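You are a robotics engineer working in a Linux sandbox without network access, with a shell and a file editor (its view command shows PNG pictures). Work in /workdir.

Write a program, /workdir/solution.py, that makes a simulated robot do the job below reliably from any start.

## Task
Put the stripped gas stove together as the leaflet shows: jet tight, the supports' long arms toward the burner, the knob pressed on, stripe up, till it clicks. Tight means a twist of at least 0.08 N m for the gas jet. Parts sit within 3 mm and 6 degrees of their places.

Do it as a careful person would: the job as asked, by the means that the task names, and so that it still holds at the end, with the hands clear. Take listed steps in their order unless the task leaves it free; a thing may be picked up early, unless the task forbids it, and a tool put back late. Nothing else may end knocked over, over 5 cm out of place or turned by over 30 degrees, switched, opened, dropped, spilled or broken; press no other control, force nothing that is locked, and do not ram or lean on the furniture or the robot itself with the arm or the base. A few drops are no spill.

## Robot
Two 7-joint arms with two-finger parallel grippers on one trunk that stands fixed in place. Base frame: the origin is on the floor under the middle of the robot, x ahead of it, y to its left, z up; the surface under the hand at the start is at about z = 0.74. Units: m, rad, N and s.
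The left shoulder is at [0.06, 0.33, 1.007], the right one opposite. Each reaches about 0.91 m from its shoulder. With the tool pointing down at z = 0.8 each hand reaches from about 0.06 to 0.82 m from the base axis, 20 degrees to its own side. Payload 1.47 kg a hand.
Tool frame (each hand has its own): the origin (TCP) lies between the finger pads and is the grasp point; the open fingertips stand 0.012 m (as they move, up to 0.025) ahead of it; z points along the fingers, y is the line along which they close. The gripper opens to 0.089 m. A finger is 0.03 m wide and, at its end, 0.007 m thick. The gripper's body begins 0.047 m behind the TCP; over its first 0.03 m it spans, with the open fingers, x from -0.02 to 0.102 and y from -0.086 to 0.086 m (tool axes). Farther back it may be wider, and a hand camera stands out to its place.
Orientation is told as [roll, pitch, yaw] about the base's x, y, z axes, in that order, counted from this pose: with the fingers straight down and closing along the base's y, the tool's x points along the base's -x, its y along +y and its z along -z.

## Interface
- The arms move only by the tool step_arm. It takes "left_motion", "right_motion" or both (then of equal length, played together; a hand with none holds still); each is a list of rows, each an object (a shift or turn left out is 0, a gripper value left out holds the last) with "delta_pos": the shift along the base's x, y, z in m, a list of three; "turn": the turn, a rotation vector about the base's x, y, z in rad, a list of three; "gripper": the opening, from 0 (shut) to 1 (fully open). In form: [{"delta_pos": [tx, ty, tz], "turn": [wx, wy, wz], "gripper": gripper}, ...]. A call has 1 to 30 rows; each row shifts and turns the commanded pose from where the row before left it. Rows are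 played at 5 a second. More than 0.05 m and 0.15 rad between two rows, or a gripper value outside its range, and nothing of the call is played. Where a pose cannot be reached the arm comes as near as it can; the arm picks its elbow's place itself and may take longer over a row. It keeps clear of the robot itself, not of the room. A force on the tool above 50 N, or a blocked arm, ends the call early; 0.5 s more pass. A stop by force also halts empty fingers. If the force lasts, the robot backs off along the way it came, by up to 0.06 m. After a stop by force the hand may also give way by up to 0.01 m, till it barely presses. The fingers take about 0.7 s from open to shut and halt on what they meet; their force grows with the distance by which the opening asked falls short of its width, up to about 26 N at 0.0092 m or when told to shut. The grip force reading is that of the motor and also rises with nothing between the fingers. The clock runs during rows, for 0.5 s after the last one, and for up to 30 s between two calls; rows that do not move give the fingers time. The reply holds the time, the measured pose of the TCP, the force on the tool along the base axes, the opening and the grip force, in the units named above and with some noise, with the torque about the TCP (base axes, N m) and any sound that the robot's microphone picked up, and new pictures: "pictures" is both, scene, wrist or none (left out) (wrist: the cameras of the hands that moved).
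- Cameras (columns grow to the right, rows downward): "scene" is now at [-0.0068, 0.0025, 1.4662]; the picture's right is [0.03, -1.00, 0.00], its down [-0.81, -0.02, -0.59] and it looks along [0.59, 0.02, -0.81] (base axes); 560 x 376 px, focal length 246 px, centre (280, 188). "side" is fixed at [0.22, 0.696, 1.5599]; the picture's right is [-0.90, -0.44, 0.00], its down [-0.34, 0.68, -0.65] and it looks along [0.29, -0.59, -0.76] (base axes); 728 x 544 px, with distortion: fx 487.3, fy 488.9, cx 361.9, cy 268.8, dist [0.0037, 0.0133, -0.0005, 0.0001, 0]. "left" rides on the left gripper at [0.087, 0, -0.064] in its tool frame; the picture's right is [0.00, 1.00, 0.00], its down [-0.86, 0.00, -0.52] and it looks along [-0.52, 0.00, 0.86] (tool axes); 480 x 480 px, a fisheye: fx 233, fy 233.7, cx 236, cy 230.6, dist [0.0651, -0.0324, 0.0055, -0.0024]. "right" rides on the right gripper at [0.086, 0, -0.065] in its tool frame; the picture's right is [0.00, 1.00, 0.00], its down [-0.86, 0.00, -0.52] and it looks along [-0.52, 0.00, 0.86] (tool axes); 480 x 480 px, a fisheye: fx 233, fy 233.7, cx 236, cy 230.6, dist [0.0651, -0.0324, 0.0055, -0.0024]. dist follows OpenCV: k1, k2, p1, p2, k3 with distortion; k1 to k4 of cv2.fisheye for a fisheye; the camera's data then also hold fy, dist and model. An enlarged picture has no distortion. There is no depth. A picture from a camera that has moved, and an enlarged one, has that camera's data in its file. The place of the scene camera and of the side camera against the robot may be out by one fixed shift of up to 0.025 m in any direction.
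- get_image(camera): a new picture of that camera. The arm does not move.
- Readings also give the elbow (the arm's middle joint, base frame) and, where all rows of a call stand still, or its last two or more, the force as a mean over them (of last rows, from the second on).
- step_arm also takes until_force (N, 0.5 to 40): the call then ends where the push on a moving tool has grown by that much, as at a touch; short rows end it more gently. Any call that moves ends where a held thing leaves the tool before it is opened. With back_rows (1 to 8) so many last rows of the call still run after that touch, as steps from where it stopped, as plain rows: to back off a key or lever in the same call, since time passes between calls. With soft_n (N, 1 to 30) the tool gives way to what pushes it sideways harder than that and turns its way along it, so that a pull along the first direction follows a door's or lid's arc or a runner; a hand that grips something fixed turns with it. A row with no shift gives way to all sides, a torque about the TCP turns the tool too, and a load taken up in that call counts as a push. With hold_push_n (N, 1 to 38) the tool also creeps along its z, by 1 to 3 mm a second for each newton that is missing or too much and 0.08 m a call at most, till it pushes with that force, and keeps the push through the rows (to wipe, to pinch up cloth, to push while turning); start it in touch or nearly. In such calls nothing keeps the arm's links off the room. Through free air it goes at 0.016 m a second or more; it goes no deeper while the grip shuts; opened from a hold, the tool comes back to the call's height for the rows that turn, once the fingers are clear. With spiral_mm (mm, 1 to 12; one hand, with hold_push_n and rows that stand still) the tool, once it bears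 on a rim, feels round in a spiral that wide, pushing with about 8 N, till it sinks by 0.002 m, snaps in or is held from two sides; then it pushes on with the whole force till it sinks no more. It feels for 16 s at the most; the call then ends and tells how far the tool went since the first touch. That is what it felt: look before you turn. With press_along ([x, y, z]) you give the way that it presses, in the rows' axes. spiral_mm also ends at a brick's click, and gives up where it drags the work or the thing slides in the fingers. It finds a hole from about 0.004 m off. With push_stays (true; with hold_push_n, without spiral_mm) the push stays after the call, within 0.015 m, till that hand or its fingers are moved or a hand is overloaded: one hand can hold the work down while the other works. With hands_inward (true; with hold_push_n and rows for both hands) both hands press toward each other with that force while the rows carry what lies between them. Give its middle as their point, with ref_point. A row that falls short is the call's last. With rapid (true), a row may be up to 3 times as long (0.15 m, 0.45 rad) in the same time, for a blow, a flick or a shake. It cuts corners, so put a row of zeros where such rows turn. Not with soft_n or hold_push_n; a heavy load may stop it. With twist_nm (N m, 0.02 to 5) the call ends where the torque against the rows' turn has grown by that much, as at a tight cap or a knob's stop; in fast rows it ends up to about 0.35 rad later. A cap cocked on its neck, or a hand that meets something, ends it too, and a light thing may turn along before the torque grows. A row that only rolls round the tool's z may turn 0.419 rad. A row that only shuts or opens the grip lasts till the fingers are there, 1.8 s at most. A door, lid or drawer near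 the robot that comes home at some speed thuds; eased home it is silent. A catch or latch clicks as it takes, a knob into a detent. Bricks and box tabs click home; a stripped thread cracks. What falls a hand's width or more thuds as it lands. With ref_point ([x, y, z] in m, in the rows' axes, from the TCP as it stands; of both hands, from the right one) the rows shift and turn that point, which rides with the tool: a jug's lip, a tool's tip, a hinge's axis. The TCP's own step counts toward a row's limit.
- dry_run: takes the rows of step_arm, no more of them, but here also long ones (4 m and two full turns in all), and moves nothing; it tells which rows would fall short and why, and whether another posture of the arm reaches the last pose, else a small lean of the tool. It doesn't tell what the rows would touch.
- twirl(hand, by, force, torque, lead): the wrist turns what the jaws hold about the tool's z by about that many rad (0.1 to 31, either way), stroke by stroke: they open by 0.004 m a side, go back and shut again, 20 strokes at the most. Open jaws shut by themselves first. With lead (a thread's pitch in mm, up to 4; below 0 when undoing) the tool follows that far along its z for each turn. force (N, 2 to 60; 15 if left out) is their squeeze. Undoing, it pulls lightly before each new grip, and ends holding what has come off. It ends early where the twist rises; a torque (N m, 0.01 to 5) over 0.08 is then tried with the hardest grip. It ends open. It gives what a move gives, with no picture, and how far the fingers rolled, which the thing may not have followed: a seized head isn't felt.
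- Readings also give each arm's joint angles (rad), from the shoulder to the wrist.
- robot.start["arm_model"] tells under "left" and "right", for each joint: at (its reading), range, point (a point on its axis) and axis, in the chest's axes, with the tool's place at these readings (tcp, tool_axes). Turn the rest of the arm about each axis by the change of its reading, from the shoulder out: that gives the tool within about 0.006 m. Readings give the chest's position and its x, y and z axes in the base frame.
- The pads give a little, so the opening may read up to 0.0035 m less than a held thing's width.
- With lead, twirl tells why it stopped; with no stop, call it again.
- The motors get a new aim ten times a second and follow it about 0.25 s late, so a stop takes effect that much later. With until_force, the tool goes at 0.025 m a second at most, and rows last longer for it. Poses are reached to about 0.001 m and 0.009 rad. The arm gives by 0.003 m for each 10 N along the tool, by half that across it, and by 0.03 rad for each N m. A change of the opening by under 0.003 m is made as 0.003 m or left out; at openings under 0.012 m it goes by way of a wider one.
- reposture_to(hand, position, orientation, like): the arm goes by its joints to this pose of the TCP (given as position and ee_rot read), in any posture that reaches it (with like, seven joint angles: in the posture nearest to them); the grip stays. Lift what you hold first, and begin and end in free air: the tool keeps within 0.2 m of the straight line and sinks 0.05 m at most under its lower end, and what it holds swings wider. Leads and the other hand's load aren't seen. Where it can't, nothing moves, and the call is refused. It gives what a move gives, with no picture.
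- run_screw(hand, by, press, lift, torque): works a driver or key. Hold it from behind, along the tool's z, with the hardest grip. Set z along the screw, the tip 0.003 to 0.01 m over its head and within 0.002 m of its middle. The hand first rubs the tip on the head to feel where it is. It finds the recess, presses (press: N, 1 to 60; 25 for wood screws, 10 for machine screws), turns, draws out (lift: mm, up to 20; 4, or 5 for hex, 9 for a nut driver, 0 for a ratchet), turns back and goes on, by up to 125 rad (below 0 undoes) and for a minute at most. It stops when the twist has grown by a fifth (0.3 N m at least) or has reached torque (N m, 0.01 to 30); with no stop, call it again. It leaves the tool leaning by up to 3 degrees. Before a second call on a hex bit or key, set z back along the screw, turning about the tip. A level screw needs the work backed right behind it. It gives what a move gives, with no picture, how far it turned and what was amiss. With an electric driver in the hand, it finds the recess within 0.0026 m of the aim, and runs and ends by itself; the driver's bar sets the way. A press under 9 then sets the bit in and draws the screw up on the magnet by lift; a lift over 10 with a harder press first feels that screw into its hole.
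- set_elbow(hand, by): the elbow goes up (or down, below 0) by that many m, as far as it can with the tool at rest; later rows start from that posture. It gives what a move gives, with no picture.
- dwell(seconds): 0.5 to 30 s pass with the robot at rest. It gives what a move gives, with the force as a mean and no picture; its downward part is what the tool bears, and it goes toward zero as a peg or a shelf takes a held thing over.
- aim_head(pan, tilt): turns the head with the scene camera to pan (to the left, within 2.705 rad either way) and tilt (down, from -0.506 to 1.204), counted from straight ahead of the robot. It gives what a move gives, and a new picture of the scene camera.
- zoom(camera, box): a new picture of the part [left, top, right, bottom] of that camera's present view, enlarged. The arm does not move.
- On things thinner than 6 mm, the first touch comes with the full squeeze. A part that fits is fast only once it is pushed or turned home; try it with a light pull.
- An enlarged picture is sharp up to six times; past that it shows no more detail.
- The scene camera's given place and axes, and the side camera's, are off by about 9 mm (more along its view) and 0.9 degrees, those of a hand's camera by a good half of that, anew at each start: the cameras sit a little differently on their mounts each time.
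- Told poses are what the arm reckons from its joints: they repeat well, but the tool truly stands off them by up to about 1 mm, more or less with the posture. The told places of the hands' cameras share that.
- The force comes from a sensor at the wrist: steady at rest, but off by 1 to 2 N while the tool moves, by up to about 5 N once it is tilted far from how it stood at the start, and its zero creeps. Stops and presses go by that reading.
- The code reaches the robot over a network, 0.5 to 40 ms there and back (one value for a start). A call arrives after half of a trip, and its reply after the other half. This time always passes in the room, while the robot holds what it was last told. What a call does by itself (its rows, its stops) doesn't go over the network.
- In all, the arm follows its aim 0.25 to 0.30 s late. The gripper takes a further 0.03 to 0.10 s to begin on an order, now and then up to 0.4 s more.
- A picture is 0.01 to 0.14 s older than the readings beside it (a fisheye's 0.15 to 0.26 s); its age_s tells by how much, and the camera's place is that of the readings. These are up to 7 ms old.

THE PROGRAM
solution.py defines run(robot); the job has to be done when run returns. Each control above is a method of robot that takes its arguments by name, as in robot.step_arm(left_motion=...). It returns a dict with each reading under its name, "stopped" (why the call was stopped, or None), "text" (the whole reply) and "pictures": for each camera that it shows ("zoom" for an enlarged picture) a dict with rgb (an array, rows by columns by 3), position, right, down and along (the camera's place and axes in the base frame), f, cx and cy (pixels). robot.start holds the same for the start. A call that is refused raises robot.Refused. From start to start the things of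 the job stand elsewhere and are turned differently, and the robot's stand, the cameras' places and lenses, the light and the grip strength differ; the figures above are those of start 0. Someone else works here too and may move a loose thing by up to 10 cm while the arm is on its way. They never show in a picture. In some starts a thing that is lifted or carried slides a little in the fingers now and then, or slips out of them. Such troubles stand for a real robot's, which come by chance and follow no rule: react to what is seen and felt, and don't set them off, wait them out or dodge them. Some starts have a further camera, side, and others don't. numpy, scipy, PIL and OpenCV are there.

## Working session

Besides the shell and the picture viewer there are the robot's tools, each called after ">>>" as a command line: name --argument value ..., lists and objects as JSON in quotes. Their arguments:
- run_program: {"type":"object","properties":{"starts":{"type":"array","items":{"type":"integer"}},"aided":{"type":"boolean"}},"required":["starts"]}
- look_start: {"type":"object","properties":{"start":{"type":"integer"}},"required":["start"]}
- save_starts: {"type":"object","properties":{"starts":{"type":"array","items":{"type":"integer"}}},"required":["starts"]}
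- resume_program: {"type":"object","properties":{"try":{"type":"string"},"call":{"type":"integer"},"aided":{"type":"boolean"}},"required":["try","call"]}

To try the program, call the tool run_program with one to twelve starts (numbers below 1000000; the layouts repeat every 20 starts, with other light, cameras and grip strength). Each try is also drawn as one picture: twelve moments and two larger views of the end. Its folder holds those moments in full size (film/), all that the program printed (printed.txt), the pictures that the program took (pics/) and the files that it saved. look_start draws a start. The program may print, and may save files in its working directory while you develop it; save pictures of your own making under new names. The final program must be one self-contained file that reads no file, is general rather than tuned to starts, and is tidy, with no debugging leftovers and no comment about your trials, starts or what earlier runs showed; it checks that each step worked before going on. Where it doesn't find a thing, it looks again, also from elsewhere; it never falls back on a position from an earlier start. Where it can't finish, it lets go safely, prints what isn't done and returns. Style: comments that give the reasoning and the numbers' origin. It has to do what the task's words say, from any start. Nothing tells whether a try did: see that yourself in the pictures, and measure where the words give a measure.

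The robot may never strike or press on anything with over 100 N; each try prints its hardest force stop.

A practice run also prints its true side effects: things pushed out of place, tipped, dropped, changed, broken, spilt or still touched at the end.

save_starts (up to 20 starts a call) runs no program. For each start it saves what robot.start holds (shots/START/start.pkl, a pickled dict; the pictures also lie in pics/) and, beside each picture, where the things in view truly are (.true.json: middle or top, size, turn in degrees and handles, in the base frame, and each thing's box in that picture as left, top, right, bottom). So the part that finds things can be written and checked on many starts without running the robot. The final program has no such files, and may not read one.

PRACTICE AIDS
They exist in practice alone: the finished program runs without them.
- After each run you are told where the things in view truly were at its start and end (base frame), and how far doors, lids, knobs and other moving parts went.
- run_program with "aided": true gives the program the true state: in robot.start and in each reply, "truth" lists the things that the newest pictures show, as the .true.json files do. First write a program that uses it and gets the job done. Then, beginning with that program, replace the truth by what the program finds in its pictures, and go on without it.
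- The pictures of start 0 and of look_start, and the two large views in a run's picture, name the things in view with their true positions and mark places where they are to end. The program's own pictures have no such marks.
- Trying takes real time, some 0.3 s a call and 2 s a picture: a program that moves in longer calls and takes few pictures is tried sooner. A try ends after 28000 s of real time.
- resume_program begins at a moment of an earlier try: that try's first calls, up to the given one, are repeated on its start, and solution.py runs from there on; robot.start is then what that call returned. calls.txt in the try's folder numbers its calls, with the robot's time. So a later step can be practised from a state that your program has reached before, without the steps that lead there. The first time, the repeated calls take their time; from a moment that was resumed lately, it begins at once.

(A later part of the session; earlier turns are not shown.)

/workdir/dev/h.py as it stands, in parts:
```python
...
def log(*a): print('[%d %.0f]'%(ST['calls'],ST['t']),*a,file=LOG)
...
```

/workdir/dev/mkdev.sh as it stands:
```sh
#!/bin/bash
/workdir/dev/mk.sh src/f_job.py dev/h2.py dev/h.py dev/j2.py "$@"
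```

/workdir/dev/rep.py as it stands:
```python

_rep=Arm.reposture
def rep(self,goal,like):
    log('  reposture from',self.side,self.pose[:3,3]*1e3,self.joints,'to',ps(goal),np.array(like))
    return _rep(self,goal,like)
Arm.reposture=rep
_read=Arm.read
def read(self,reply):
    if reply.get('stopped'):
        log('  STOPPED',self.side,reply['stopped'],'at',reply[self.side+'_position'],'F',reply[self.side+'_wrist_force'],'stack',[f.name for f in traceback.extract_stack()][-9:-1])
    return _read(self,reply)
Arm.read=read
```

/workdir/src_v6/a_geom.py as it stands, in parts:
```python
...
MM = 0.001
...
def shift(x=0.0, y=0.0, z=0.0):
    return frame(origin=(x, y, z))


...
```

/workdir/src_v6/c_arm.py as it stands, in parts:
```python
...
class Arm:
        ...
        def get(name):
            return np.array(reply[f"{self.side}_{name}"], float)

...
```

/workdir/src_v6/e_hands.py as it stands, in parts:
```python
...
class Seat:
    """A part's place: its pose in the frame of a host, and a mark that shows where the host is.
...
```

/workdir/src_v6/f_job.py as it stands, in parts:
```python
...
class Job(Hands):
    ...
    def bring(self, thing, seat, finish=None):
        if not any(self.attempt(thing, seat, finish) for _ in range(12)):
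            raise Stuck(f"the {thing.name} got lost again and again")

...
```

```bash
cd /workdir; cp sol_v6_clean.py solution.py; grep -n "STOPPED" runs/035_start307/log.txt | grep -v "push on\|touch" | cut -c1-300 | head; grep -n -i "50 N\|above" runs/035_start307/log.txt | cut -c1-400; echo; grep -n "reposture from" runs/035_start315/log.txt | cut -c1-260
```

```text
78:[120 128]   STOPPED left stopped in row 28 (left hand): the force on the tool changed by as much as was asked; the commanded pose now lies on the row's line, as far along as the tool got at [0.4867, 0.2112, 0.802] F [0.2, 0.0, 0.4] stack ['<genexpr>', 'att', 'attempt', 'g', 'put', 'g', 'press', '
86:[129 246]   STOPPED left the twist at the wrist rose to the torque asked for at [0.4846, 0.2113, 0.7994] F [0.2, -0.1, 0.4] stack ['run', 'g', '<lambda>', 'bring', '<genexpr>', 'att', 'attempt', 'screw']
103:[160 288]   STOPPED left stopped in row 13 (left hand): the force on the tool changed by as much as was asked; the commanded pose now lies on the row's line, as far along as the tool got at [0.4843, 0.1704, 0.8166] F [0.3, -0.5, 0.7] stack ['<genexpr>', 'att', 'attempt', 'g', 'put', 'g', 'press'
128:[202 343]   STOPPED left stopped in row 29 (left hand): the force on the tool changed by as much as was asked; the commanded pose now lies on the row's line, as far along as the tool got at [0.4848, 0.2108, 0.8198] F [0.2, 0.5, -1.8] stack ['<genexpr>', 'att', 'attempt', 'g', 'put', 'g', 'press'
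191:[283 454]   STOPPED right stopped in row 8 (right hand): the held thing left the tool; the commanded pose is now the measured one at [0.4361, -0.3115, 0.8292] F [-0.5, 0.6, -0.3] stack ['<genexpr>', 'att', 'attempt', 'take', 'lift', 'g', 'press', 'play']
242:[337 540]   STOPPED right stopped in row 9 (right hand): the force on the tool changed by as much as was asked; the commanded pose now lies on the row's line, as far along as the tool got at [0.4679, -0.441, 0.781] F [0.2, 1.7, 3.7] stack ['<genexpr>', 'att', 'attempt', 'take', 'reach_for', 'g',
298:[407 662]   STOPPED right stopped in row 6 (right hand): the force on the tool changed by as much as was asked; the commanded pose now lies on the row's line, as far along as the tool got at [0.4817, 0.2006, 0.8264] F [0.6, 0.7, 1.2] stack ['<genexpr>', 'att', 'attempt', 'g', 'put', 'g', 'press'
330:[450 724]   STOPPED left stopped in row 4 (left hand): the force on the tool changed by as much as was asked; the commanded pose now lies on the row's line, as far along as the tool got at [0.4847, 0.2119, 0.8432] F [0.1, 0.2, 0.7] stack ['<genexpr>', 'att', 'attempt', 'g', 'put', 'g', 'press', 
355:[488 775]   STOPPED left stopped in row 3 (left hand): the force on the tool changed by as much as was asked; the commanded pose now lies on the row's line, as far along as the tool got at [0.4844, 0.2122, 0.852] F [-0.1, 0.2, 0.8] stack ['<genexpr>', 'att', 'attempt', 'g', 'put', 'g', 'press', 
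378:[527 834]   STOPPED left stopped in row 6 (left hand): the force on the tool changed by as much as was asked; the commanded pose now lies on the row's line, as far along as the tool got at [0.4239, 0.2729, 0.848] F [0.5, 0.6, 0.2] stack ['<genexpr>', 'att', 'attempt', 'g', 'put', 'g', 'press', '
546:[781 1159] step_arm {} | stops so far: 1, the hardest at 50 N / stopped in row 1 (left hand): the force on the tool passed its limit at 50 N (the readings are from after the stop); the commanded pose is now the measured one
547:[781 1159]   STOPPED left stopped in row 1 (left hand): the force on the tool passed its limit at 50 N (the readings are from after the stop); the commanded pose is now the measured one at [0.5838, 0.058, 0.845] F [0.0, 0.8, 0.8] stack ['<genexpr>', 'att', 'attempt', 'click', '<genexpr>', 'g', 'lean', 'play']
548:[782 1160] dwell {} | stops so far: 1, the hardest at 50 N
550:[783 1161] step_arm {} | stops so far: 1, the hardest at 50 N
551:[784 1163] step_arm {} | stops so far: 1, the hardest at 50 N
553:[785 1164] step_arm {} | stops so far: 1, the hardest at 50 N
554:[786 1165] dwell {} | stops so far: 1, the hardest at 50 N
556:[787 1166] dwell {} | stops so far: 1, the hardest at 50 N
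557:[788 1167] step_arm {} | stops so far: 1, the hardest at 50 N
559:[789 1168] step_arm {} | stops so far: 1, the hardest at 50 N
560:[790 1169] dwell {} | stops so far: 1, the hardest at 50 N
561:[791 1174] step_arm {} | stops so far: 1, the hardest at 50 N
563:[792 1176] reposture_to {'hand': 'left'} | stops so far: 1, the hardest at 50 N
564:[793 1176] step_arm {} | stops so far: 1, the hardest at 50 N
565:[794 1177] dwell {} | stops so far: 1, the hardest at 50 N
567:[795 1182] step_arm {} | stops so far: 1, the hardest at 50 N
569:[796 1184] reposture_to {'hand': 'right'} | stops so far: 1, the hardest at 50 N
570:[797 1185] step_arm {} | stops so far: 1, the hardest at 50 N
571:[798 1186] dwell {} | stops so far: 1, the hardest at 50 N

1:[0 0]   reposture from right [ 414.8 -204.1 1019.1] [ 1.39 -0.57 -0.85  2.21 -0.43  1.35 -2.42] to (300.0 -450.0 1080.0 | -173.9 0.0 -46.6) [-0.74 -1.13 -0.    2.67  0.37  1.23 -0.8 ]
3:[1 3]   reposture from left [ 444.   127.9 1060.2] [ 0.93 -0.17 -0.41  1.94 -0.07  1.36 -2.6 ] to (300.0 500.0 1080.0 | -173.9 0.0 -46.6) [-0.91 -0.97 -0.    2.6   0.44  1.21 -1.01]
6:[6 9]   reposture from left [ 360.2  299.3 1079.4] [-0.73 -1.28  0.48  2.63  0.71  1.28 -0.52] to (360.0 300.0 1080.0 | 173.9 0.0 46.6) [ 0.15 -1.07  0.    2.68 -0.09  1.01  0.18]
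11:[15 16]   reposture from left [ 299.9  500.  1080.1] [-0.04 -1.19 -0.51  2.61 -0.32  1.16 -0.32] to (300.0 500.0 1080.0 | 173.9 0.0 46.6) [-0.91 -0.97 -0.    2.6   0.44  1.21 -1.01]
14:[19 22]   reposture from right [ 360.  -250.  1079.7] [-0.55 -1.25  0.53  2.61  0.66  1.22 -0.3 ] to (360.0 -250.0 1080.0 | 173.9 -0.0 46.6) [ 0.38 -1.01 -0.    2.65 -0.22  1.02  0.45]
18:[25 28]   reposture from right [ 300.2 -450.1 1079.4] [ 0.15 -1.35 -0.46  2.67 -0.42  1.25 -0.06] to (300.0 -450.0 1080.0 | -173.9 0.0 -46.6) [-0.74 -1.13 -0.    2.67  0.37  1.23 -0.8 ]
21:[29 35]   reposture from left [ 500.1  160.  1080. ] [-0.83 -0.81  0.98  2.23  0.71  0.95 -0.13] to (500.0 160.0 1080.0 | -173.9 0.0 -46.6) [ 0.45 -0.37 -0.    2.27 -0.31  0.79  0.62]
31:[44 50]   reposture from left [ 330.4  460.2 1079.8] [ 0.15 -1.2  -0.49  2.63 -0.41  1.13 -0.09] to (330.0 460.0 1080.0 | -173.9 0.0 -46.6) [-0.67 -1.01 -0.    2.63  0.35  1.12 -0.76]
38:[56 63]   reposture from right [ 330.  -169.8 1079.6] [-0.48 -1.39  0.66  2.55  0.73  1.33 -0.11] to (330.0 -170.0 1080.0 | 173.9 -0.0 46.6) [ 0.77 -0.93  0.    2.59 -0.4   1.12  0.88]
50:[73 78]   reposture from right [ 299.7 -449.9 1080.2] [ 0.26 -1.4  -0.49  2.66 -0.51  1.3   0.04] to (300.0 -450.0 1080.0 | -173.9 0.0 -46.6) [-0.74 -1.13 -0.    2.67  0.37  1.23 -0.8 ]
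57:[86 92]   reposture from right [ 414.6 -190.3 1080.4] [-0.58 -1.05  0.73  2.46  0.7   1.07 -0.16] to (414.7 -190.8 1080.0 | -173.9 -0.0 -46.6) [ 0.49 -0.7  -0.    2.5  -0.31  0.9   0.63]
67:[94 100]   reposture from right [ 300.  -449.5 1079. ] [ 0.23 -1.38 -0.48  2.66 -0.49  1.28  0.01] to (300.0 -450.0 1080.0 | -173.9 0.0 -46.6) [-0.74 -1.13 -0.    2.67  0.37  1.23 -0.8 ]
70:[98 107]   reposture from left [435.3 209.3 892.8] [-0.15 -0.17  0.46  2.43  0.09  0.86 -1.07] to (435.2 210.4 893.2 | 142.6 -109.8 0.0) [ 0.31 -0.15  0.    2.43  0.    0.86 -1.  ]
76:[109 119]   reposture from left [281.6 496.9 846. ] [-0.21 -0.53 -0.48  2.86 -0.33  0.79 -1.19] to (280.9 496.1 846.0 | 166.3 -68.9 -0.0) [-0.64 -0.48  0.    2.88 -0.    0.75 -1.43]
84:[121 135]   reposture from left [435.9 210.5 874. ] [-0.19 -0.13  0.49  2.46  0.08  0.8  -1.06] to (436.4 210.9 873.1 | -142.7 109.4 -0.1) [ 0.31 -0.11  0.    2.46 -0.    0.79 -1.  ]
151:[209 350]   reposture from left [ 335.1  210.1 1080. ] [ 0.15 -1.09  0.29  2.66  0.1   1.05  0.33] to (335.7 209.7 1080.0 | -173.9 0.0 -46.6) [ 0.61 -1.02  0.    2.64 -0.33  1.1   0.7 ]
155:[215 357]   reposture from left [ 311.7  637.8 1080. ] [ 0.34 -1.16 -0.93  2.28 -0.67  1.24 -0.33] to (311.7 637.3 1080.0 | 173.9 -0.0 46.6) [-1.13 -0.49  0.    2.3   0.52  1.14 -1.3 ]
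158:[220 364]   reposture from left [ 311.6  377.2 1079.6] [-0.93 -1.33  0.26  2.69  0.64  1.4  -0.81] to (311.7 377.3 1080.0 | 173.9 -0.0 46.6) [-0.32 -1.26 -0.    2.73  0.17  1.18 -0.34]
166:[229 390]   reposture from left [435.1 210.3 902.1] [-0.29 -0.2   0.58  2.42  0.14  0.9   1.76] to (435.4 210.6 901.8 | -127.5 -127.1 0.1) [ 0.31 -0.17  0.    2.42  0.    0.89  1.87]
171:[236 398]   reposture from left [479.  452.8 895.6] [ 0.08 -0.01 -0.36  2.27 -0.    0.89 -0.15] to (478.7 452.8 895.1 | 179.5 11.6 -0.9) [-0.28 -0.01  0.    2.27  0.    0.89 -0.16]
174:[242 403]   reposture from left [471.4 507.3 836. ] [-0.01  0.14 -0.4   2.29  0.09  0.73 -0.34] to (471.6 507.3 836.2 | 179.5 11.6 -0.9) [-0.41  0.13 -0.    2.29 -0.    0.73 -0.28]
182:[254 424]   reposture from left [436.  209.9 875.8] [-0.05 -0.12  0.36  2.45  0.06  0.81  1.83] to (436.2 209.9 875.0 | -127.2 -127.1 0.2) [ 0.31 -0.11  0.    2.45  0.    0.81  1.88]
197:[274 457]   reposture from left [ 299.9  499.9 1079.5] [ 0.01 -1.21 -0.53  2.6  -0.36  1.18 -0.27] to (300.0 500.0 1080.0 | 173.9 0.0 46.6) [-0.91 -0.97 -0.    2.6   0.44  1.21 -1.01]
200:[278 467]   reposture from right [436.7 209.4 893.1] [ 0.57  0.83  0.65  1.18 -0.48  1.28 -0.64] to (436.7 209.6 893.2 | 109.4 142.9 -0.1) [ 0.96  0.73 -0.    1.2  -0.    1.21 -0.87]
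205:[285 477]   reposture from right [ 389.9 -365.2  894.3] [ 0.3  -0.4  -0.4   2.63 -0.2   0.9  -0.75] to (390.2 -364.8 894.1 | 165.7 70.2 -0.0) [-0.11 -0.37 -0.    2.63 -0.    0.88 -0.91]
214:[301 497]   reposture from right [436.3 211.5 904.1] [ 0.71  0.77  0.41  1.17 -0.29  1.26 -0.73] to (436.2 211.3 904.8 | -109.2 -143.1 0.2) [ 0.96  0.73 -0.    1.17 -0.    1.24 -0.87]
229:[320 532]   reposture from right [ 300.2 -449.6 1080.2] [-0.12 -1.24 -0.34  2.68 -0.18  1.17 -0.29] to (300.0 -450.0 1080.0 | -173.9 0.0 -46.6) [-0.74 -1.13 -0.    2.67  0.37  1.23 -0.8 ]
232:[324 540]   reposture from left [436.1 209.3 900.1] [-0.49 -0.23  0.78  2.41  0.2   0.9  -1.12] to (436.6 210.5 900.3 | 144.7 -107.0 0.0) [ 0.31 -0.16  0.    2.42  0.    0.88 -0.97]
237:[330 548]   reposture from left [263.3 527.6 893.4] [-0.37 -0.61 -0.4   2.77 -0.27  0.97 -0.79] to (263.0 527.3 893.4 | 178.7 -21.5 -0.0) [-0.77 -0.57  0.    2.78 -0.    0.93 -1.01]
246:[346 567]   reposture from left [436.2 210.3 873. ] [-0.18 -0.12  0.49  2.45  0.08  0.8  -0.98] to (436.2 210.6 873.2 | 146.9 -103.9 -0.2) [ 0.31 -0.11  0.    2.45 -0.    0.8  -0.92]
264:[369 597]   reposture from left [ 311.7 -230.9  894.2] [ 0.85  0.58  0.39  1.49 -0.23  1.11 -0.81] to (311.9 -230.8 893.6 | 90.0 -155.9 0.0) [ 1.15  0.55  0.    1.49  0.    1.1  -0.95]
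289:[402 643]   reposture from left [ 300.1  499.5 1080. ] [-0.15 -1.14 -0.46  2.62 -0.21  1.13 -0.41] to (300.0 500.0 1080.0 | 173.9 0.0 46.6) [-0.91 -0.97 -0.    2.6   0.44  1.21 -1.01]
292:[406 653]   reposture from right [409.  231.  899.6] [ 0.58  0.87  0.75  1.15 -0.56  1.32  2.01] to (408.7 231.6 899.3 | 167.9 -64.7 -0.0) [ 1.01  0.74 -0.    1.17 -0.    1.23  1.75]
317:[445 715]   reposture from right [ 299.5 -450.1 1079.8] [ 0.2  -1.37 -0.47  2.66 -0.46  1.27 -0.02] to (300.0 -450.0 1080.0 | -173.9 0.0 -46.6) [-0.74 -1.13 -0.    2.67  0.37  1.23 -0.8 ]
320:[449 722]   reposture from left [496.7 232.9 931.8] [-1.21 -0.58  1.36  2.25  0.52  0.98  0.65] to (496.5 232.9 932.1 | -162.0 -67.7 -14.1) [ 0.28 -0.09 -0.    2.27 -0.2   0.89  1.19]
325:[456 734]   reposture from left [ 491.9 -170.5  902.8] [ 0.48  0.67  0.47  1.39 -0.2   1.02 -0.69] to (491.5 -170.2 902.3 | 118.2 -125.5 10.3) [ 0.82  0.62  0.    1.4   0.15  1.01 -0.88]
334:[472 756]   reposture from left [497.1 270.7 897.3] [ 0.73 -0.07 -0.54  2.35 -0.26  0.78  1.16] to (496.8 270.7 897.3 | -162.3 -67.4 -13.9) [ 0.19 -0.06 -0.    2.36 -0.2   0.76  1.12]
349:[490 784]   reposture from left [ 300.2  499.7 1080.6] [ 0.04 -1.23 -0.55  2.61 -0.39  1.19 -0.26] to (300.0 500.0 1080.0 | 173.9 0.0 46.6) [-0.91 -0.97 -0.    2.6   0.44  1.21 -1.01]
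352:[494 793]   reposture from right [411.8 185.7 903.4] [ 0.44  0.72  0.77  1.4  -0.5   1.22  0.46] to (412.0 185.3 904.4 | 166.2 69.0 -0.1) [ 0.97  0.58 -0.    1.42 -0.    1.14  0.18]
380:[539 853]   reposture from right [ 680.1 -198.5  899.7] [ 0.52  0.67 -0.45  1.35  0.29  1.19  1.68] to (680.2 -198.2 900.1 | 123.4 -131.0 -0.0) [ 0.21  0.62 -0.    1.36 -0.    1.15  1.84]
402:[572 896]   reposture from right [436.2  58.5 926.4] [ 0.48  0.29  0.36  1.82 -0.11  1.06  0.87] to (435.9 58.2 927.2 | 180.0 0.3 -0.1) [ 0.8   0.27 -0.    1.82  0.    1.06  0.8 ]
450:[646 982]   reposture from left [536.7  58.4 904.1] [-0.16  0.43  0.78  1.81 -0.34  1.05 -0.56] to (536.4 59.1 903.8 | 142.8 -109.6 0.0) [ 0.52  0.32  0.    1.82  0.    1.01 -0.79]
484:[707 1046]   reposture from left [ 300.3  499.4 1079.6] [-0.34 -1.07 -0.35  2.62 -0.03  1.11 -0.58] to (300.0 500.0 1080.0 | 173.9 0.0 46.6) [-0.91 -0.97 -0.    2.6   0.44  1.21 -1.01]
487:[711 1055]   reposture from right [ 300.1 -450.  1080.3] [ 0.1  -1.32 -0.44  2.67 -0.37  1.23 -0.1 ] to (300.0 -450.0 1080.0 | -173.9 0.0 -46.6) [-0.74 -1.13 -0.    2.67  0.37  1.23 -0.8 ]
```

```bash
cd /workdir; sed -n '505,562p' runs/035_start307/log.txt | cut -c1-230; echo; grep -n "lean\|heard\|click" runs/035_start315/log.txt | cut -c1-160 | head -50; sed -n 258,275p runs/035_start315/log.txt | cut -c1-220
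```

```text
[720 1087]   press False (6, 0.004) short [ 0.   -0.48 -0.18] F [-0.3  0.4  0.6]
[722 1088]  fit 094_KNOB 0.64 (360.0 -163.0 767.8 | 0.0 0.0 -107.8) d [-0.19  0.14  0.6 ] T [0.347, -0.158, 0.768] y-108.0 t90 z0.749
[723 1089]   grip -0.8 -> 9.7 F [-0.4  0.3  0.6]
[725 1092]   press False (15, 0.004) short [ 0.2  -0.09  0.16] F [-0.3  0.3  0.5]
[726 1095]   reposture from right [283.3  63.1 882.6] [ 0.64  0.06  0.42  2.24 -0.03  0.85  1.07] to (283.0 62.6 882.6 | 180.0 0.4 -0.0) [ 1.05  0.05 -0.    2.24 -0.    0.85  1.05]
[727 1096] reposture_to {'hand': 'right'} | 
[729 1098] travel right [282.9  62.3 798.2] q [ 1.03  0.22  0.02  2.31 -0.01  0.61  1.06] err 0.4
[730 1098]  fit 095_KNOB 0.65 (317.6 62.4 781.1 | 0.1 0.1 -89.9) d [-0.2  -0.01 -0.08] T [0.304, 0.063, 0.782] y-90.0 t90 z0.762
[730 1098]   load (34.9 -0.0 17.8 | 127.3 127.3 0.0)
[734 1108] step_arm {'until_force': 4} | stopped in row 5 (right hand): the force on the tool changed by as much as was asked; the commanded pose now lies on the row's line, as far along as the tool got
[734 1108]   STOPPED right stopped in row 5 (right hand): the force on the tool changed by as much as was asked; the commanded pose now lies on the row's line, as far along as the tool got at [0.3137, 0.0631, 0.7977] F [-1.3, 1.3,
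[734 1108]   press True (4,) short [-6.31  0.33 -0.22] F [-1.3  1.3  0.7]
[734 1108]   seated knob (-0.5 -1.3 -0.3 | -0.1 0.0 0.2)
[735 1110]   grip 0.0 -> 0.0 F [0.9 0.4 0.6]
[736 1115]   reposture from left [584.2  58.2 903.8] [-0.05  0.56  0.67  1.6  -0.37  1.12 -0.86] to (584.3 58.1 903.8 | -127.3 127.3 -0.0) [ 0.48  0.46  0.    1.61 -0.    1.07 -1.09]
[737 1116] reposture_to {'hand': 'left'} | 
[739 1118] travel left [584.   58.  847.4] q [ 0.46  0.53  0.02  1.68 -0.01  0.94 -1.08] err 0.4
[740 1120] step_arm {'until_force': 4} | stopped in row 7 (left hand): the force on the tool changed by as much as was asked; the commanded pose now lies on the row's line, as far along as the tool got
[740 1120]   STOPPED left stopped in row 7 (left hand): the force on the tool changed by as much as was asked; the commanded pose now lies on the row's line, as far along as the tool got at [0.5845, 0.0578, 0.8451] F [0.1, 0.7, 1.
[740 1120]   press True (4,) short [ 0.35 -0.26  9.8 ] F [0.1 0.7 1.3]
[742 1122]   lean left [ -0.  -0. -30.] [584.9  57.5 844.9] F [-5.1  2.7 13.6]
[744 1124]   lean left [ -0.  -0. -30.] [584.8  57.5 844.8] F [-4.4  2.8 18.4]
[746 1126]   lean left [ -0.  -0. -30.] [584.7  57.5 844.8] F [-5.3  3.1 23.2]
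[748 1127]   lean left [ -0.  -0. -30.] [584.6  57.5 844.7] F [-3.8  2.3 25. ]
[750 1129]   lean left [ -0.  -0. -30.] [584.5  57.5 844.7] F [-1.8  1.  25.4]
[752 1131]   lean left [ -0.  -0. -30.] [584.5  57.6 844.7] F [-2.3  0.4 27.9]
[754 1133]   lean right [10.    0.05 -0.  ] [314.2  63.5 797.6] F [-3.  -0.7  0.6]
[756 1135]   lean right [14.    0.07 -0.  ] [314.4  63.2 797.7] F [-6.6  0.2  0.3]
[758 1137]   lean right [18.    0.09 -0.  ] [314.7  63.4 797.7] F [-13.1  -2.3   3.2]
[759 1137] step_arm {} | heard: snap
[760 1138]   lean right [22.    0.11 -0.  ] [315.6  63.6 798.2] F [-14.7  -0.9   2.9]
[762 1140]   lean right [-4.   -0.02  0.  ] [315.6  63.5 798.2] F [-5.7  3.6 -2.9]
[764 1142]   lean right [-4.   -0.02  0.  ] [315.5  63.6 798.1] F [-1.5  1.7 -2. ]
[766 1144]   lean right [-4.   -0.02  0.  ] [315.5  63.6 798.2] F [-1.1 -0.1 -3. ]
[768 1146]   lean right [-4.   -0.02  0.  ] [315.4  63.6 798.2] F [ 2.8  0.8 -2.2]
[770 1148]   lean right [-4.   -0.02  0.  ] [315.4  63.6 798.1] F [ 2.3 -2.   0.6]
[772 1149]   lean right [-4.   -0.02  0.  ] [315.3  63.6 798.1] F [ 4.2  0.9 -1.2]
[774 1151]   lean right [0. 0. 0.] [315.3  63.6 798.1] F [ 3.1 -0.1  0.6]
[776 1153]   lean right [0. 0. 0.] [315.3  63.6 798.1] F [ 1.9 -0.4  2.6]
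[778 1156]   lean right [0. 0. 0.] [315.4  63.6 798.2] F [-2.4 -1.3  1.3]
[780 1158]   lean right [0. 0. 0.] [315.4  63.6 798.2] F [-2.  -0.8  0. ]
[781 1159] step_arm {} | stops so far: 1, the hardest at 50 N / stopped in row 1 (left hand): the force on the tool passed its limit at 50 N (the readings are from after the stop); the commanded pose is now the measured one
[781 1159]   STOPPED left stopped in row 1 (left hand): the force on the tool passed its limit at 50 N (the readings are from after the stop); the commanded pose is now the measured one at [0.5838, 0.058, 0.845] F [0.0, 0.8, 0.8] 
[782 1160] dwell {} | stops so far: 1, the hardest at 50 N
[782 1160]   lean left [0. 0. 0.] [583.9  58.  845. ] F [0.2 0.5 0. ]
[783 1161] step_arm {} | stops so far: 1, the hardest at 50 N
[784 1163] step_arm {} | stops so far: 1, the hardest at 50 N
[784 1163]   grip 19.2 -> 19.6 F [-0.1  0.5  0.6]
[785 1164] step_arm {} | stops so far: 1, the hardest at 50 N
[786 1165] dwell {} | stops so far: 1, the hardest at 50 N
[786 1165]   result knob (-1.0 0.3 0.1 | -0.2 -0.1 0.2)
[787 1166] dwell {} | stops so far: 1, the hardest at 50 N
[788 1167] step_arm {} | stops so far: 1, the hardest at 50 N
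[788 1167]   grip 12.0 -> 12.1 F [0.4 0.5 0.3]
[789 1168] step_arm {} | stops so far: 1, the hardest at 50 N
[790 1169] dwell {} | stops so far: 1, the hardest at 50 N
[791 1174] step_arm {} | stops so far: 1, the hardest at 50 N
[791 1174]   reposture from left [ 299.7  500.4 1079.5] [-0.38 -1.06 -0.33  2.63  0.    1.1  -0.61] to (300.0 500.0 1080.0 | -173.9 0.0 -46.6) [-0.91 -0.97 -0.    2.6   0.44  1.21 -1.01]

454:[650 988]   STOPPED left stopped in row 7 (left hand): the force on the tool changed by as much as was asked; the commanded pose now lies on the row's line,
456:[652 990]   lean left [ -0.  -0. -30.] [537.3  58.7 844.4] F [-5.6  3.3 15.1]
457:[654 992]   lean left [ -0.  -0. -30.] [537.2  58.7 844.3] F [-5.6  2.9 20.2]
458:[656 993]   lean left [ -0.  -0. -30.] [537.1  58.7 844.3] F [-3.5  2.7 23.2]
459:[658 995]   lean left [ -0.  -0. -30.] [537.   58.7 844.3] F [-4.   2.  25.8]
460:[660 997]   lean left [ -0.  -0. -30.] [537.   58.7 844.3] F [-1.8  0.6 26.5]
461:[662 999]   lean right [10.    0.06 -0.01] [266.5  63.5 800. ] F [-3.7  0.3  0.6]
462:[664 1001]   lean right [14.    0.09 -0.01] [266.6  63.8 799.7] F [-7.6 -0.9  2.1]
463:[666 1002]   lean right [18.    0.12 -0.02] [266.8  63.8 799.8] F [-12.5  -1.3   2.5]
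464:[668 1004] dwell {} | heard: snap
465:[668 1004]   lean right [22.    0.14 -0.02] [268.   63.9 800. ] F [-15.5  -0.4   1.9]
466:[670 1006]   lean right [-4.   -0.03  0.  ] [267.9  63.9 800. ] F [-5.2  2.9 -3. ]
467:[672 1008]   lean right [-4.   -0.03  0.  ] [267.9  63.9 799.9] F [-2.6  0.1 -1.4]
468:[674 1010]   lean right [-4.   -0.03  0.  ] [267.9  63.9 799.9] F [ 1.9  0.7 -3.7]
469:[676 1011]   lean right [-4.   -0.03  0.  ] [267.8  63.9 799.9] F [ 3.3  0.6 -2.3]
470:[678 1013]   lean right [-4.   -0.03  0.  ] [267.7  64.  799.9] F [ 2.6 -2.2  0.6]
471:[680 1015]   lean right [-4.   -0.03  0.  ] [267.7  63.9 799.9] F [ 2.5 -0.2  0. ]
472:[682 1017]   lean right [0. 0. 0.] [267.7  63.9 799.9] F [ 2.6 -0.3  0.1]
473:[684 1019]   lean right [0. 0. 0.] [267.7  63.9 799.9] F [ 1.5 -0.2  2.5]
474:[686 1020]   lean right [0. 0. 0.] [267.7  63.9 799.9] F [ 2.   2.9 -0.7]
475:[688 1023]   lean right [0. 0. 0.] [267.8  63.9 799.9] F [-3.1 -1.1  1. ]
476:[690 1025]   lean left [0. 0. 0.] [535.7  59.5 844.6] F [ 3.5 -2.4 15.1]
477:[692 1027]   lean left [0. 0. 0.] [534.9  59.6 844.3] F [ 2.6 -1.7  8.4]
478:[694 1028]   lean left [0. 0. 0.] [534.7  59.8 844.3] F [ 1.5 -1.   6.4]
479:[696 1030]   lean left [0. 0. 0.] [533.9  60.3 844.7] F [ 1.4 -1.   3.9]
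480:[698 1032]   lean left [0. 0. 0.] [533.8  60.4 844.7] F [ 0.7 -0.5  3. ]
[363 588]   result crown (0.4 0.4 0.9 | 0.0 0.0 -120.8)
[363 588] ===== cap
[363 588]   vantage crown [0. 0. 0.]
[366 592] travel left [436.6 210.7 880.4] q [ 0.29 -0.13  0.01  2.45  0.01  0.81 -0.94] err 0.5
[367 592]  fit 052_CROWN 0.72 (436.3 210.4 814.9 | -0.0 0.0 -56.3) d [ 0.22 -0.23  0.07] T [0.437, 0.211, 0.823] y-146.0 t0 z0.815
[368 593]   grip 71.0 -> 70.3 F [-0.5 -0.2  0.1]
[369 597]   reposture from left [ 311.7 -230.9  894.2] [ 0.85  0.58  0.39  1.49 -0.23  1.11 -0.81] to (311.9 -230.8 893.6 | 90.0 -155.9 0.0) [ 1.15  0.55  0.    1.49  0.    1.1  -0.95]
[370 599] reposture_to {'hand': 'left'} | 
[372 601] travel left [ 312.1 -230.4  837.1] q [ 1.12  0.62  0.04  1.56 -0.02  0.96 -0.93] err 0.6
[376 603] travel left [ 264.3 -203.5  837.4] q [ 1.16  0.48  0.05  1.78 -0.04  0.88 -0.87] err 0.2
[377 603]  fit 053_CAP 0.97 (263.5 -203.2 739.8 | 0.0 -0.0 -1.3) d [ 0.21  0.14 -0.16] T [0.265, -0.203, 0.748] y81.0 t0 z0.74
[379 607]   press False (6, 0.004) short [-0.29 -0.5   0.18] F [-0.3 -0.2  0.2]
[381 608]  fit 054_CAP 0.91 (263.5 -203.6 739.8 | 0.0 -0.0 -1.3) d [ 0.01 -0.39 -0.07] T [0.265, -0.203, 0.748] y81.0 t0 z0.74
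[382 610]   grip 49.0 -> 58.0 F [-0.4 -0.3  0.2]
[384 613]   press False (15, 0.004) short [-0.05 -0.15  0.54] F [-0.5 -0.3 -0.8]
[387 619] travel left [436.4 209.9 880.7] q [ 0.61 -0.13 -0.3   2.44 -0.06  0.82 -0.89] err 0.1
[390 628] step_arm {'until_force': 4} | stopped in row 29 (left hand): the force on the tool changed by as much as was asked; the commanded pose now lies on the row's line, as far along as the tool got
[390 628]   STOPPED left stopped in row 29 (left hand): the force on the tool changed by as much as was asked; the commanded pose now lies on the row's line, as far along as the tool got at [0.4362, 0.2099, 0.8552] F [-0
```

```bash
cd /workdir; sed -n '736,783p' runs/035_start307/calls.txt | tr '\n' ';'; cat > solution.py <<'EOF'
def show(r):
    print(r['time'], 'L', r['left_position'], r['left_wrist_force'], r['left_joint angles'], r.get('stopped'))
def run(robot):
    show(robot.start)
    show(robot.dwell(seconds=0.5))
    show(robot.step_arm(left_motion=[{"delta_pos":[0,0,0]}]))
    show(robot.dwell(seconds=0.5))
    for i in range(8):
        show(robot.step_arm(left_motion=[{"delta_pos":[0,0,0.001]}]*2))
EOF
```

```text
736 1114.7 s step_arm;737 1116.2 s reposture_to;738 1117.2 s step_arm;739 1118.3 s dwell;740 1120.1 s step_arm;741 1120.9 s step_arm;742 1122.0 s dwell;743 1122.8 s step_arm;744 1123.8 s dwell;745 1124.6 s step_arm;746 1125.6 s dwell;747 1126.4 s step_arm;748 1127.4 s dwell;749 1128.2 s step_arm;750 1129.3 s dwell;751 1130.0 s step_arm;752 1131.1 s dwell;753 1131.9 s step_arm;754 1132.9 s dwell;755 1133.7 s step_arm;756 1134.8 s dwell;757 1135.5 s step_arm;758 1136.6 s dwell;759 1137.4 s step_arm;760 1138.4 s dwell;761 1139.2 s step_arm;762 1140.2 s dwell;763 1141.0 s step_arm;764 1142.1 s dwell;765 1142.8 s step_arm;766 1143.9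 s dwell;767 1144.7 s step_arm;768 1145.7 s dwell;769 1146.5 s step_arm;770 1147.5 s dwell;771 1148.3 s step_arm;772 1149.4 s dwell;773 1150.2 s step_arm;774 1151.2 s dwell;775 1152.0 s step_arm;776 1153.0 s dwell;777 1154.6 s step_arm;778 1155.7 s dwell;779 1156.5 s step_arm;780 1157.5 s dwell;781 1158.6 s step_arm;782 1159.6 s dwell;783 1160.8 s step_arm;
```

>>> resume_program --try "035_start307" --call 780 --aided true

```text
start 307: the program ran to its end; ended at 1166 s after 11 calls; force stops 0; side effects: none; picture: runs/036_start307/film.png
truly, at the start (base frame, m): stripped gas stove middle [0.481, 0.19, 0.779], turned -90.0 degrees; spark igniter middle [0.334, 0.415, 0.78], turned -90.0 degrees; drip pan middle [0.527, 0.496, 0.754], turned -88.0 degrees; burner cup middle [0.354, -0.287, 0.766], turned 6.0 degrees; burner crown middle [0.334, 0.55, 0.756], turned -90.0 degrees; burner cap middle [0.454, -0.229, 0.748], turned -163.0 degrees; canister bay cover middle [0.699, -0.061, 0.753], turned -90.0 degrees; pan support middle [0.533, -0.192, 0.775], turned -86.0 degrees; pan support middle [0.573, -0.189, 0.775], turned -86.0 degrees; pan support middle [0.613, -0.186, 0.775], turned -86.0 degrees; pan support middle [0.653, -0.183, 0.775], turned -86.0 degrees; gas jet middle [0.334, 0.465, 0.757], turned -90.0 degrees; gas knob middle [0.347, -0.158, 0.768], turned -108.0 degrees; knob rest middle [0.352, -0.16, 0.746], turned -108.0 degrees; support rack middle [0.594, -0.195, 0.751], turned -86.0 degrees; heat cover middle [0.542, -0.45, 0.751], turned -90.0 degrees
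truly, at the end (base frame, m): stripped gas stove middle [0.48, 0.19, 0.779], turned -90.0 degrees; spark igniter middle [0.487, 0.171, 0.794], turned -125.0 degrees; drip pan middle [0.487, 0.212, 0.807], turned -90.0 degrees; burner cup middle [0.44, -0.314, 0.766], turned 26.0 degrees; burner crown middle [0.487, 0.21, 0.817], turned -158.0 degrees; burner cap middle [0.487, 0.209, 0.828], turned -126.0 degrees; canister bay cover middle [0.667, -0.03, 0.753], turned -90.0 degrees; pan support middle [0.427, 0.271, 0.823], turned 136.0 degrees; pan support middle [0.547, 0.272, 0.823], turned 45.0 degrees; pan support middle [0.429, 0.152, 0.823], turned -135.0 degrees; pan support middle [0.547, 0.153, 0.823], turned -44.0 degrees; gas jet middle [0.486, 0.211, 0.779], turned -102.0 degrees; gas knob middle [0.347, -0.158, 0.768], turned -108.0 degrees; knob rest middle [0.352, -0.16, 0.746], turned -108.0 degrees; leaflet middle [0.777, 0.236, 0.873], turned -94.0 degrees; support rack middle [0.594, -0.195, 0.751], turned -86.0 degrees
1155.0 L [0.5779, 0.0618, 0.8136] [0.7, 0.5, 0.7] [0.454, 0.557, 0.028, 1.733, -0.021, 0.855, -1.075] None
1156.0 L [0.5779, 0.0618, 0.8136] [0.6, 0.6, 0.6] [0.454, 0.557, 0.028, 1.733, -0.021, 0.855, -1.075] None
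1156.8 L [0.5779, 0.0618, 0.8136] [0.6, 0.5, 0.6] [0.454, 0.557, 0.028, 1.733, -0.021, 0.855, -1.075] None
1157.8 L [0.5779, 0.0618, 0.8136] [0.6, 0.5, 0.6] [0.454, 0.557, 0.028, 1.733, -0.021, 0.855, -1.075] None
1158.8 L [0.5781, 0.0617, 0.8155] [0.5, 0.7, 0.4] [0.454, 0.553, 0.028, 1.733, -0.021, 0.859, -1.075] None
1159.8 L [0.5777, 0.0619, 0.8166] [0.5, 0.4, 0.4] [0.454, 0.552, 0.028, 1.731, -0.021, 0.862, -1.075] None
1160.8 L [0.5778, 0.0617, 0.8188] [0.4, 0.7, 0.4] [0.454, 0.548, 0.03, 1.731, -0.021, 0.866, -1.075] None
1161.8 L [0.5776, 0.0617, 0.8211] [0.5, 0.5, 0.2] [0.454, 0.545, 0.03, 1.73, -0.021, 0.871, -1.075] None
1162.8 L [0.5785, 0.0623, 0.8233] [0.2, 0.4, 0.2] [0.452, 0.543, 0.03, 1.726, -0.021, 0.876, -1.077] None
1163.8 L [0.5784, 0.0621, 0.8253] [0.4, 0.0, 0.5] [0.452, 0.539, 0.03, 1.726, -0.021, 0.881, -1.077] None
1164.8 L [0.5781, 0.0622, 0.8275] [0.5, 0.1, 0.1] [0.452, 0.534, 0.03, 1.726, -0.021, 0.885, -1.077] None
1165.7 L [0.578, 0.0624, 0.8292] [0.4, 0.0, 0.2] [0.452, 0.531, 0.03, 1.724, -0.021, 0.888, -1.077] None
```

```bash
cd /workdir; export OMP_NUM_THREADS=1; cat > dev/knobonly.py <<'EOF'

_steps1=Job.steps
def steps(self):
    s=_steps1(self)
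    return [s[0],("cover", lambda: self.bring(self.cover, Seat(self.stove, shift(153.2 * MM, 0, 70 * MM), 8))),s[-2]]
Job.steps=steps
_lean=Arm.lean
def lean(self,push):
    r=_lean(self,push); o='left' if self.side=='right' else 'right'
    log('      other',o,np.array(self.reply[o+'_position'])*1e3,self.reply[o+'_wrist_force'],self.reply[o+'_joint angles'],'own aim',self.aim[:3,3]*1e3,self.joints)
    return r
Arm.lean=lean
EOF
dev/mkdev.sh dev/rep.py dev/knobonly.py
```

```text
(no output)
```

>>> run_program --starts '[307]' --aided true

```text
start 307: the program ran to its end; ended at 261 s after 242 calls; force stops 0; side effects: none; picture: runs/037_start307/film.png
truly, at the start (base frame, m): stripped gas stove middle [0.481, 0.19, 0.779], turned -90.0 degrees; spark igniter middle [0.334, 0.415, 0.78], turned -90.0 degrees; drip pan middle [0.527, 0.496, 0.754], turned -88.0 degrees; burner cup middle [0.354, -0.287, 0.766], turned 6.0 degrees; burner crown middle [0.334, 0.55, 0.756], turned -90.0 degrees; burner cap middle [0.454, -0.229, 0.748], turned -163.0 degrees; canister bay cover middle [0.699, -0.061, 0.753], turned -90.0 degrees; pan support middle [0.533, -0.192, 0.775], turned -86.0 degrees; pan support middle [0.573, -0.189, 0.775], turned -86.0 degrees; pan support middle [0.613, -0.186, 0.775], turned -86.0 degrees; pan support middle [0.653, -0.183, 0.775], turned -86.0 degrees; gas jet middle [0.334, 0.465, 0.757], turned -90.0 degrees; gas knob middle [0.347, -0.158, 0.768], turned -108.0 degrees; knob rest middle [0.352, -0.16, 0.746], turned -108.0 degrees; support rack middle [0.594, -0.195, 0.751], turned -86.0 degrees; heat cover middle [0.542, -0.45, 0.751], turned -90.0 degrees
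truly, at the end (base frame, m): stripped gas stove middle [0.481, 0.19, 0.779], turned -90.0 degrees; spark igniter middle [0.334, 0.415, 0.78], turned -90.0 degrees; drip pan middle [0.527, 0.496, 0.754], turned -88.0 degrees; burner cup middle [0.354, -0.287, 0.766], turned 6.0 degrees; burner crown middle [0.334, 0.55, 0.756], turned -90.0 degrees; burner cap middle [0.454, -0.229, 0.748], turned -163.0 degrees; canister bay cover middle [0.486, 0.059, 0.823], turned -90.0 degrees; pan support middle [0.533, -0.192, 0.775], turned -86.0 degrees; pan support middle [0.573, -0.189, 0.775], turned -86.0 degrees; pan support middle [0.613, -0.186, 0.775], turned -86.0 degrees; pan support middle [0.653, -0.183, 0.775], turned -86.0 degrees; gas jet middle [0.334, 0.465, 0.757], turned -90.0 degrees; gas knob middle [0.339, 0.064, 0.781], turned -90.0 degrees; burner parts board middle [0.334, 0.49, 0.753], turned -90.0 degrees; upper baking plate middle [0.37, -0.607, 0.766], turned -90.0 degrees; heat cover middle [0.542, -0.45, 0.751], turned -90.0 degrees
The stove is together.
```

```bash
cd /workdir; cp sol_v6_clean.py solution.py; grep -n "lean\|other\|STOPPED\|heard" runs/037_start307/log.txt | cut -c1-220 | tail -60
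```

```text
73:[120 125]   STOPPED right stopped in row 4 (right hand): the force on the tool changed by as much as was asked; the commanded pose now lies on the row's line, as far along as the tool got at [0.483, 0.0578, 0.8494] F 
98:[161 170]   STOPPED right stopped in row 4 (right hand): the force on the tool changed by as much as was asked; the commanded pose now lies on the row's line, as far along as the tool got at [0.3173, 0.0629, 0.7978] F
106:[167 182]   STOPPED left stopped in row 7 (left hand): the force on the tool changed by as much as was asked; the commanded pose now lies on the row's line, as far along as the tool got at [0.5877, 0.0584, 0.845] F [
108:[169 184]   lean left [ -0.  -0. -30.] [588.2  58.1 844.8] F [-4.   1.9 13.7]
109:[169 184]       other right [317.2  63.  797.9] [0.4, 0.2, 0.0] [0.965, 0.272, 0.026, 2.236, -0.01, 0.635, 0.988] own aim [587.47  58.39 836.27] [ 0.46  0.54  0.02  1.67 -0.02  0.93 -0.82]
110:[171 186]   lean left [ -0.  -0. -30.] [588.1  58.1 844.7] F [-4.9  2.1 18.9]
111:[171 186]       other right [317.1  63.  797.9] [0.3, 0.2, 0.1] [0.965, 0.272, 0.026, 2.236, -0.01, 0.635, 0.988] own aim [586.27  58.96 831.38] [ 0.46  0.54  0.02  1.67 -0.02  0.92 -0.82]
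112:[173 188]   lean left [ -0.  -0. -30.] [588.   58.  844.7] F [-6.3  3.4 24.5]
113:[173 188]       other right [317.  63. 798.] [0.4, 0.3, 0.1] [0.965, 0.272, 0.026, 2.236, -0.01, 0.635, 0.988] own aim [584.8   59.59 828.05] [ 0.46  0.53  0.02  1.68 -0.02  0.92 -0.82]
114:[175 189]   lean left [ -0.  -0. -30.] [587.9  58.1 844.7] F [-3.2  0.7 24.2]
115:[175 189]       other right [317.   62.9 797.9] [0.2, 0.3, 0.0] [0.965, 0.272, 0.026, 2.236, -0.01, 0.635, 0.988] own aim [582.91  60.61 826.4 ] [ 0.46  0.53  0.02  1.69 -0.02  0.91 -0.82]
116:[177 191]   lean left [ -0.  -0. -30.] [587.8  58.  844.6] F [-2.6  1.1 26.4]
117:[177 191]       other right [317.  63. 798.] [0.3, 0.3, 0.0] [0.965, 0.272, 0.026, 2.236, -0.01, 0.635, 0.988] own aim [581.95  60.82 824.66] [ 0.46  0.53  0.02  1.69 -0.02  0.9  -0.82]
118:[179 193]   lean left [ -0.  -0. -30.] [587.7  58.1 844.7] F [-0.3 -0.2 26.5]
119:[179 193]       other right [317.   62.9 797.9] [0.3, 0.3, 0.0] [0.965, 0.272, 0.026, 2.236, -0.01, 0.635, 0.988] own aim [581.17  61.15 823.58] [ 0.46  0.53  0.02  1.7  -0.02  0.9  -0.82]
120:[181 195]   lean right [10.    0.06  0.  ] [317.6  62.9 797.9] F [-3.6  0.3  1.2]
121:[181 195]       other left [587.7  58.1 844.7] [0.2, 0.0, 26.5] [0.461, 0.525, 0.021, 1.695, -0.024, 0.897, -0.817] own aim [320.3   63.19 797.87] [ 0.96  0.27  0.03  2.23 -0.01  0.64  0.98]
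122:[183 197]   lean right [14.    0.08  0.  ] [317.7  63.  797.9] F [-9.2 -2.   4.1]
123:[183 197]       other left [587.7  58.1 844.7] [0.4, -0.1, 26.2] [0.461, 0.525, 0.021, 1.695, -0.024, 0.897, -0.817] own aim [323.42  63.31 798.23] [ 0.96  0.28  0.03  2.23 -0.01  0.65  0.98]
124:[185 199]   lean right [18.    0.11  0.  ] [317.7  63.5 798.2] F [-11.3  -0.5   1.4]
125:[185 199]       other left [587.8  58.1 844.7] [0.5, -0.1, 26.2] [0.461, 0.525, 0.021, 1.695, -0.024, 0.897, -0.817] own aim [326.06  62.74 799.46] [ 0.96  0.28  0.03  2.22 -0.    0.65  0.97]
126:[187 200]   lean right [22.    0.13  0.  ] [318.   63.4 798.3] F [-16.  -1.   3.]
127:[187 200]       other left [587.8  58.1 844.7] [0.7, -0.2, 26.0] [0.461, 0.525, 0.021, 1.695, -0.024, 0.897, -0.817] own aim [329.27  62.63 799.88] [0.95 0.28 0.03 2.22 0.   0.66 0.96]
128:[188 201] step_arm {} | heard: snap
129:[189 202]   lean right [25.    0.15  0.  ] [319.3  63.3 798.7] F [-17.4   0.7   1. ]
130:[189 202]       other left [587.8  58.1 844.7] [1.0, -0.3, 26.0] [0.461, 0.525, 0.021, 1.695, -0.024, 0.897, -0.815] own aim [331.97  62.38 800.78] [0.95 0.28 0.03 2.21 0.   0.66 0.96]
131:[191 204]   lean right [-4.   -0.02 -0.  ] [319.3  63.3 798.6] F [-7.1  2.4 -2.9]
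132:[191 204]       other left [587.9  58.1 844.7] [0.4, -0.1, 26.4] [0.461, 0.525, 0.021, 1.695, -0.024, 0.897, -0.815] own aim [325.55  62.58 801.08] [0.95 0.28 0.03 2.22 0.   0.66 0.96]
133:[193 206]   lean right [-4.   -0.02 -0.  ] [319.2  63.3 798.6] F [-2.7  2.3 -2.5]
134:[193 206]       other left [587.9  58.1 844.7] [0.3, -0.1, 26.5] [0.461, 0.525, 0.021, 1.695, -0.024, 0.897, -0.815] own aim [322.22  63.29 800.21] [0.95 0.28 0.03 2.22 0.   0.65 0.97]
135:[195 208]   lean right [-4.   -0.02 -0.  ] [319.2  63.3 798.6] F [-1.4  0.4 -3. ]
136:[195 208]       other left [587.9  58.1 844.7] [0.1, -0.1, 26.5] [0.461, 0.525, 0.021, 1.695, -0.024, 0.897, -0.815] own aim [320.21  63.97 799.46] [ 0.96  0.28  0.03  2.23 -0.    0.65  0.98]
137:[197 210]   lean right [-4.   -0.02 -0.  ] [319.1  63.4 798.5] F [ 0.7 -2.1 -0.9]
138:[197 210]       other left [587.9  58.1 844.7] [0.2, 0.1, 26.5] [0.461, 0.525, 0.021, 1.695, -0.024, 0.897, -0.815] own aim [318.59  64.09 798.56] [ 0.96  0.28  0.03  2.23 -0.01  0.65  0.98]
139:[199 211]   lean right [-4.   -0.02 -0.  ] [319.   63.4 798.6] F [ 2.3 -1.6 -1.5]
140:[199 211]       other left [587.9  58.1 844.7] [0.0, 0.1, 26.5] [0.461, 0.525, 0.021, 1.695, -0.024, 0.897, -0.817] own aim [317.6   63.45 798.29] [ 0.96  0.28  0.03  2.23 -0.01  0.64  0.98]
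141:[201 213]   lean right [-4.   -0.02 -0.  ] [319.   63.3 798.5] F [ 4.1  1.  -3.2]
142:[201 213]       other left [587.9  58.1 844.7] [-0.1, 0.1, 26.8] [0.461, 0.525, 0.021, 1.695, -0.024, 0.899, -0.817] own aim [317.09  62.96 797.84] [ 0.96  0.27  0.03  2.23 -0.01  0.64  0.99]
143:[203 215]   lean right [-4.   -0.02 -0.  ] [318.9  63.3 798.5] F [ 3.8  0.4 -1.6]
144:[203 215]       other left [587.9  58.1 844.7] [-0.3, 0.1, 26.9] [0.461, 0.525, 0.021, 1.695, -0.024, 0.897, -0.817] own aim [317.12  63.26 796.88] [ 0.96  0.27  0.03  2.23 -0.01  0.64  0.99]
145:[205 217]   lean right [0. 0. 0.] [318.9  63.4 798.4] F [ 2.3 -1.1  2.6]
146:[205 217]       other left [587.9  58.1 844.7] [0.0, 0.0, 26.5] [0.461, 0.525, 0.021, 1.695, -0.024, 0.897, -0.817] own aim [318.26  63.38 796.4 ] [ 0.96  0.27  0.03  2.23 -0.01  0.64  0.99]
147:[207 219]   lean right [0. 0. 0.] [318.9  63.4 798.5] F [1.8 0.  2.6]
148:[207 219]       other left [587.8  58.1 844.7] [0.1, 0.0, 26.5] [0.461, 0.525, 0.021, 1.695, -0.024, 0.897, -0.817] own aim [318.95  63.05 797.18] [ 0.96  0.27  0.03  2.23 -0.01  0.64  0.99]
149:[209 220]   lean right [0. 0. 0.] [318.9  63.4 798.5] F [1.8 0.3 2.6]
150:[209 220]       other left [587.8  58.1 844.7] [0.1, -0.1, 26.5] [0.461, 0.525, 0.021, 1.695, -0.024, 0.897, -0.817] own aim [319.49  63.05 797.96] [ 0.96  0.27  0.03  2.23 -0.01  0.64  0.99]
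151:[211 223]   lean right [0. 0. 0.] [319.   63.4 798.6] F [-3.  -0.8  1.2]
152:[211 223]       other left [587.8  58.1 844.7] [0.3, -0.1, 26.4] [0.461, 0.525, 0.021, 1.695, -0.024, 0.897, -0.817] own aim [320.03  63.14 798.74] [ 0.96  0.28  0.03  2.23 -0.01  0.64  0.99]
153:[213 225]   lean left [0. 0. 0.] [587.1  58.5 844.6] F [ 3.8 -2.1 14.6]
154:[213 225]       other right [319.   63.4 798.6] [-3.6, -0.8, 1.6] [0.958, 0.276, 0.028, 2.227, -0.009, 0.644, 0.984] own aim [581.23  61.06 831.47] [ 0.46  0.52  0.02  1.7  -0.02  0.9  -0.82]
155:[215 227]   lean left [0. 0. 0.] [586.5  58.8 844.7] F [ 2.7 -1.3 10.3]
156:[215 227]       other right [319.   63.4 798.6] [-3.7, -0.8, 1.7] [0.96, 0.276, 0.028, 2.227, -0.009, 0.644, 0.986] own aim [582.37  60.43 835.85] [ 0.46  0.53  0.02  1.69 -0.02  0.91 -0.82]
157:[217 229]   lean left [0. 0. 0.] [586.3  58.9 844.8] F [ 3.4 -1.2  6.6]
158:[217 229]       other right [319.   63.4 798.6] [-3.9, -0.8, 1.8] [0.96, 0.276, 0.028, 2.227, -0.01, 0.646, 0.986] own aim [583.18  60.04 838.94] [ 0.46  0.53  0.02  1.69 -0.02  0.92 -0.82]
159:[219 230]   lean left [0. 0. 0.] [586.1  58.9 844.8] F [ 2.2 -0.8  4.8]
160:[219 230]       other right [319.   63.4 798.6] [-3.8, -0.9, 1.8] [0.96, 0.276, 0.028, 2.227, -0.01, 0.646, 0.986] own aim [584.2   59.68 840.92] [ 0.46  0.53  0.02  1.68 -0.02  0.92 -0.82]
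161:[221 232]   lean left [0. 0. 0.] [586.1  58.9 844.8] F [ 1.3 -0.7  4.1]
162:[221 232]       other right [319.   63.4 798.6] [-3.7, -0.8, 1.9] [0.96, 0.276, 0.028, 2.227, -0.01, 0.646, 0.986] own aim [584.86  59.44 842.36] [ 0.46  0.53  0.03  1.68 -0.02  0.93 -0.82]
163:[223 234]   lean left [0. 0. 0.] [585.3  58.9 844.7] F [-0.1  0.2  2.9]
164:[223 234]       other right [319.   63.4 798.6] [-3.7, -0.8, 1.9] [0.96, 0.276, 0.028, 2.227, -0.01, 0.646, 0.986] own aim [585.25  59.23 843.59] [ 0.46  0.53  0.03  1.68 -0.02  0.93 -0.82]
```

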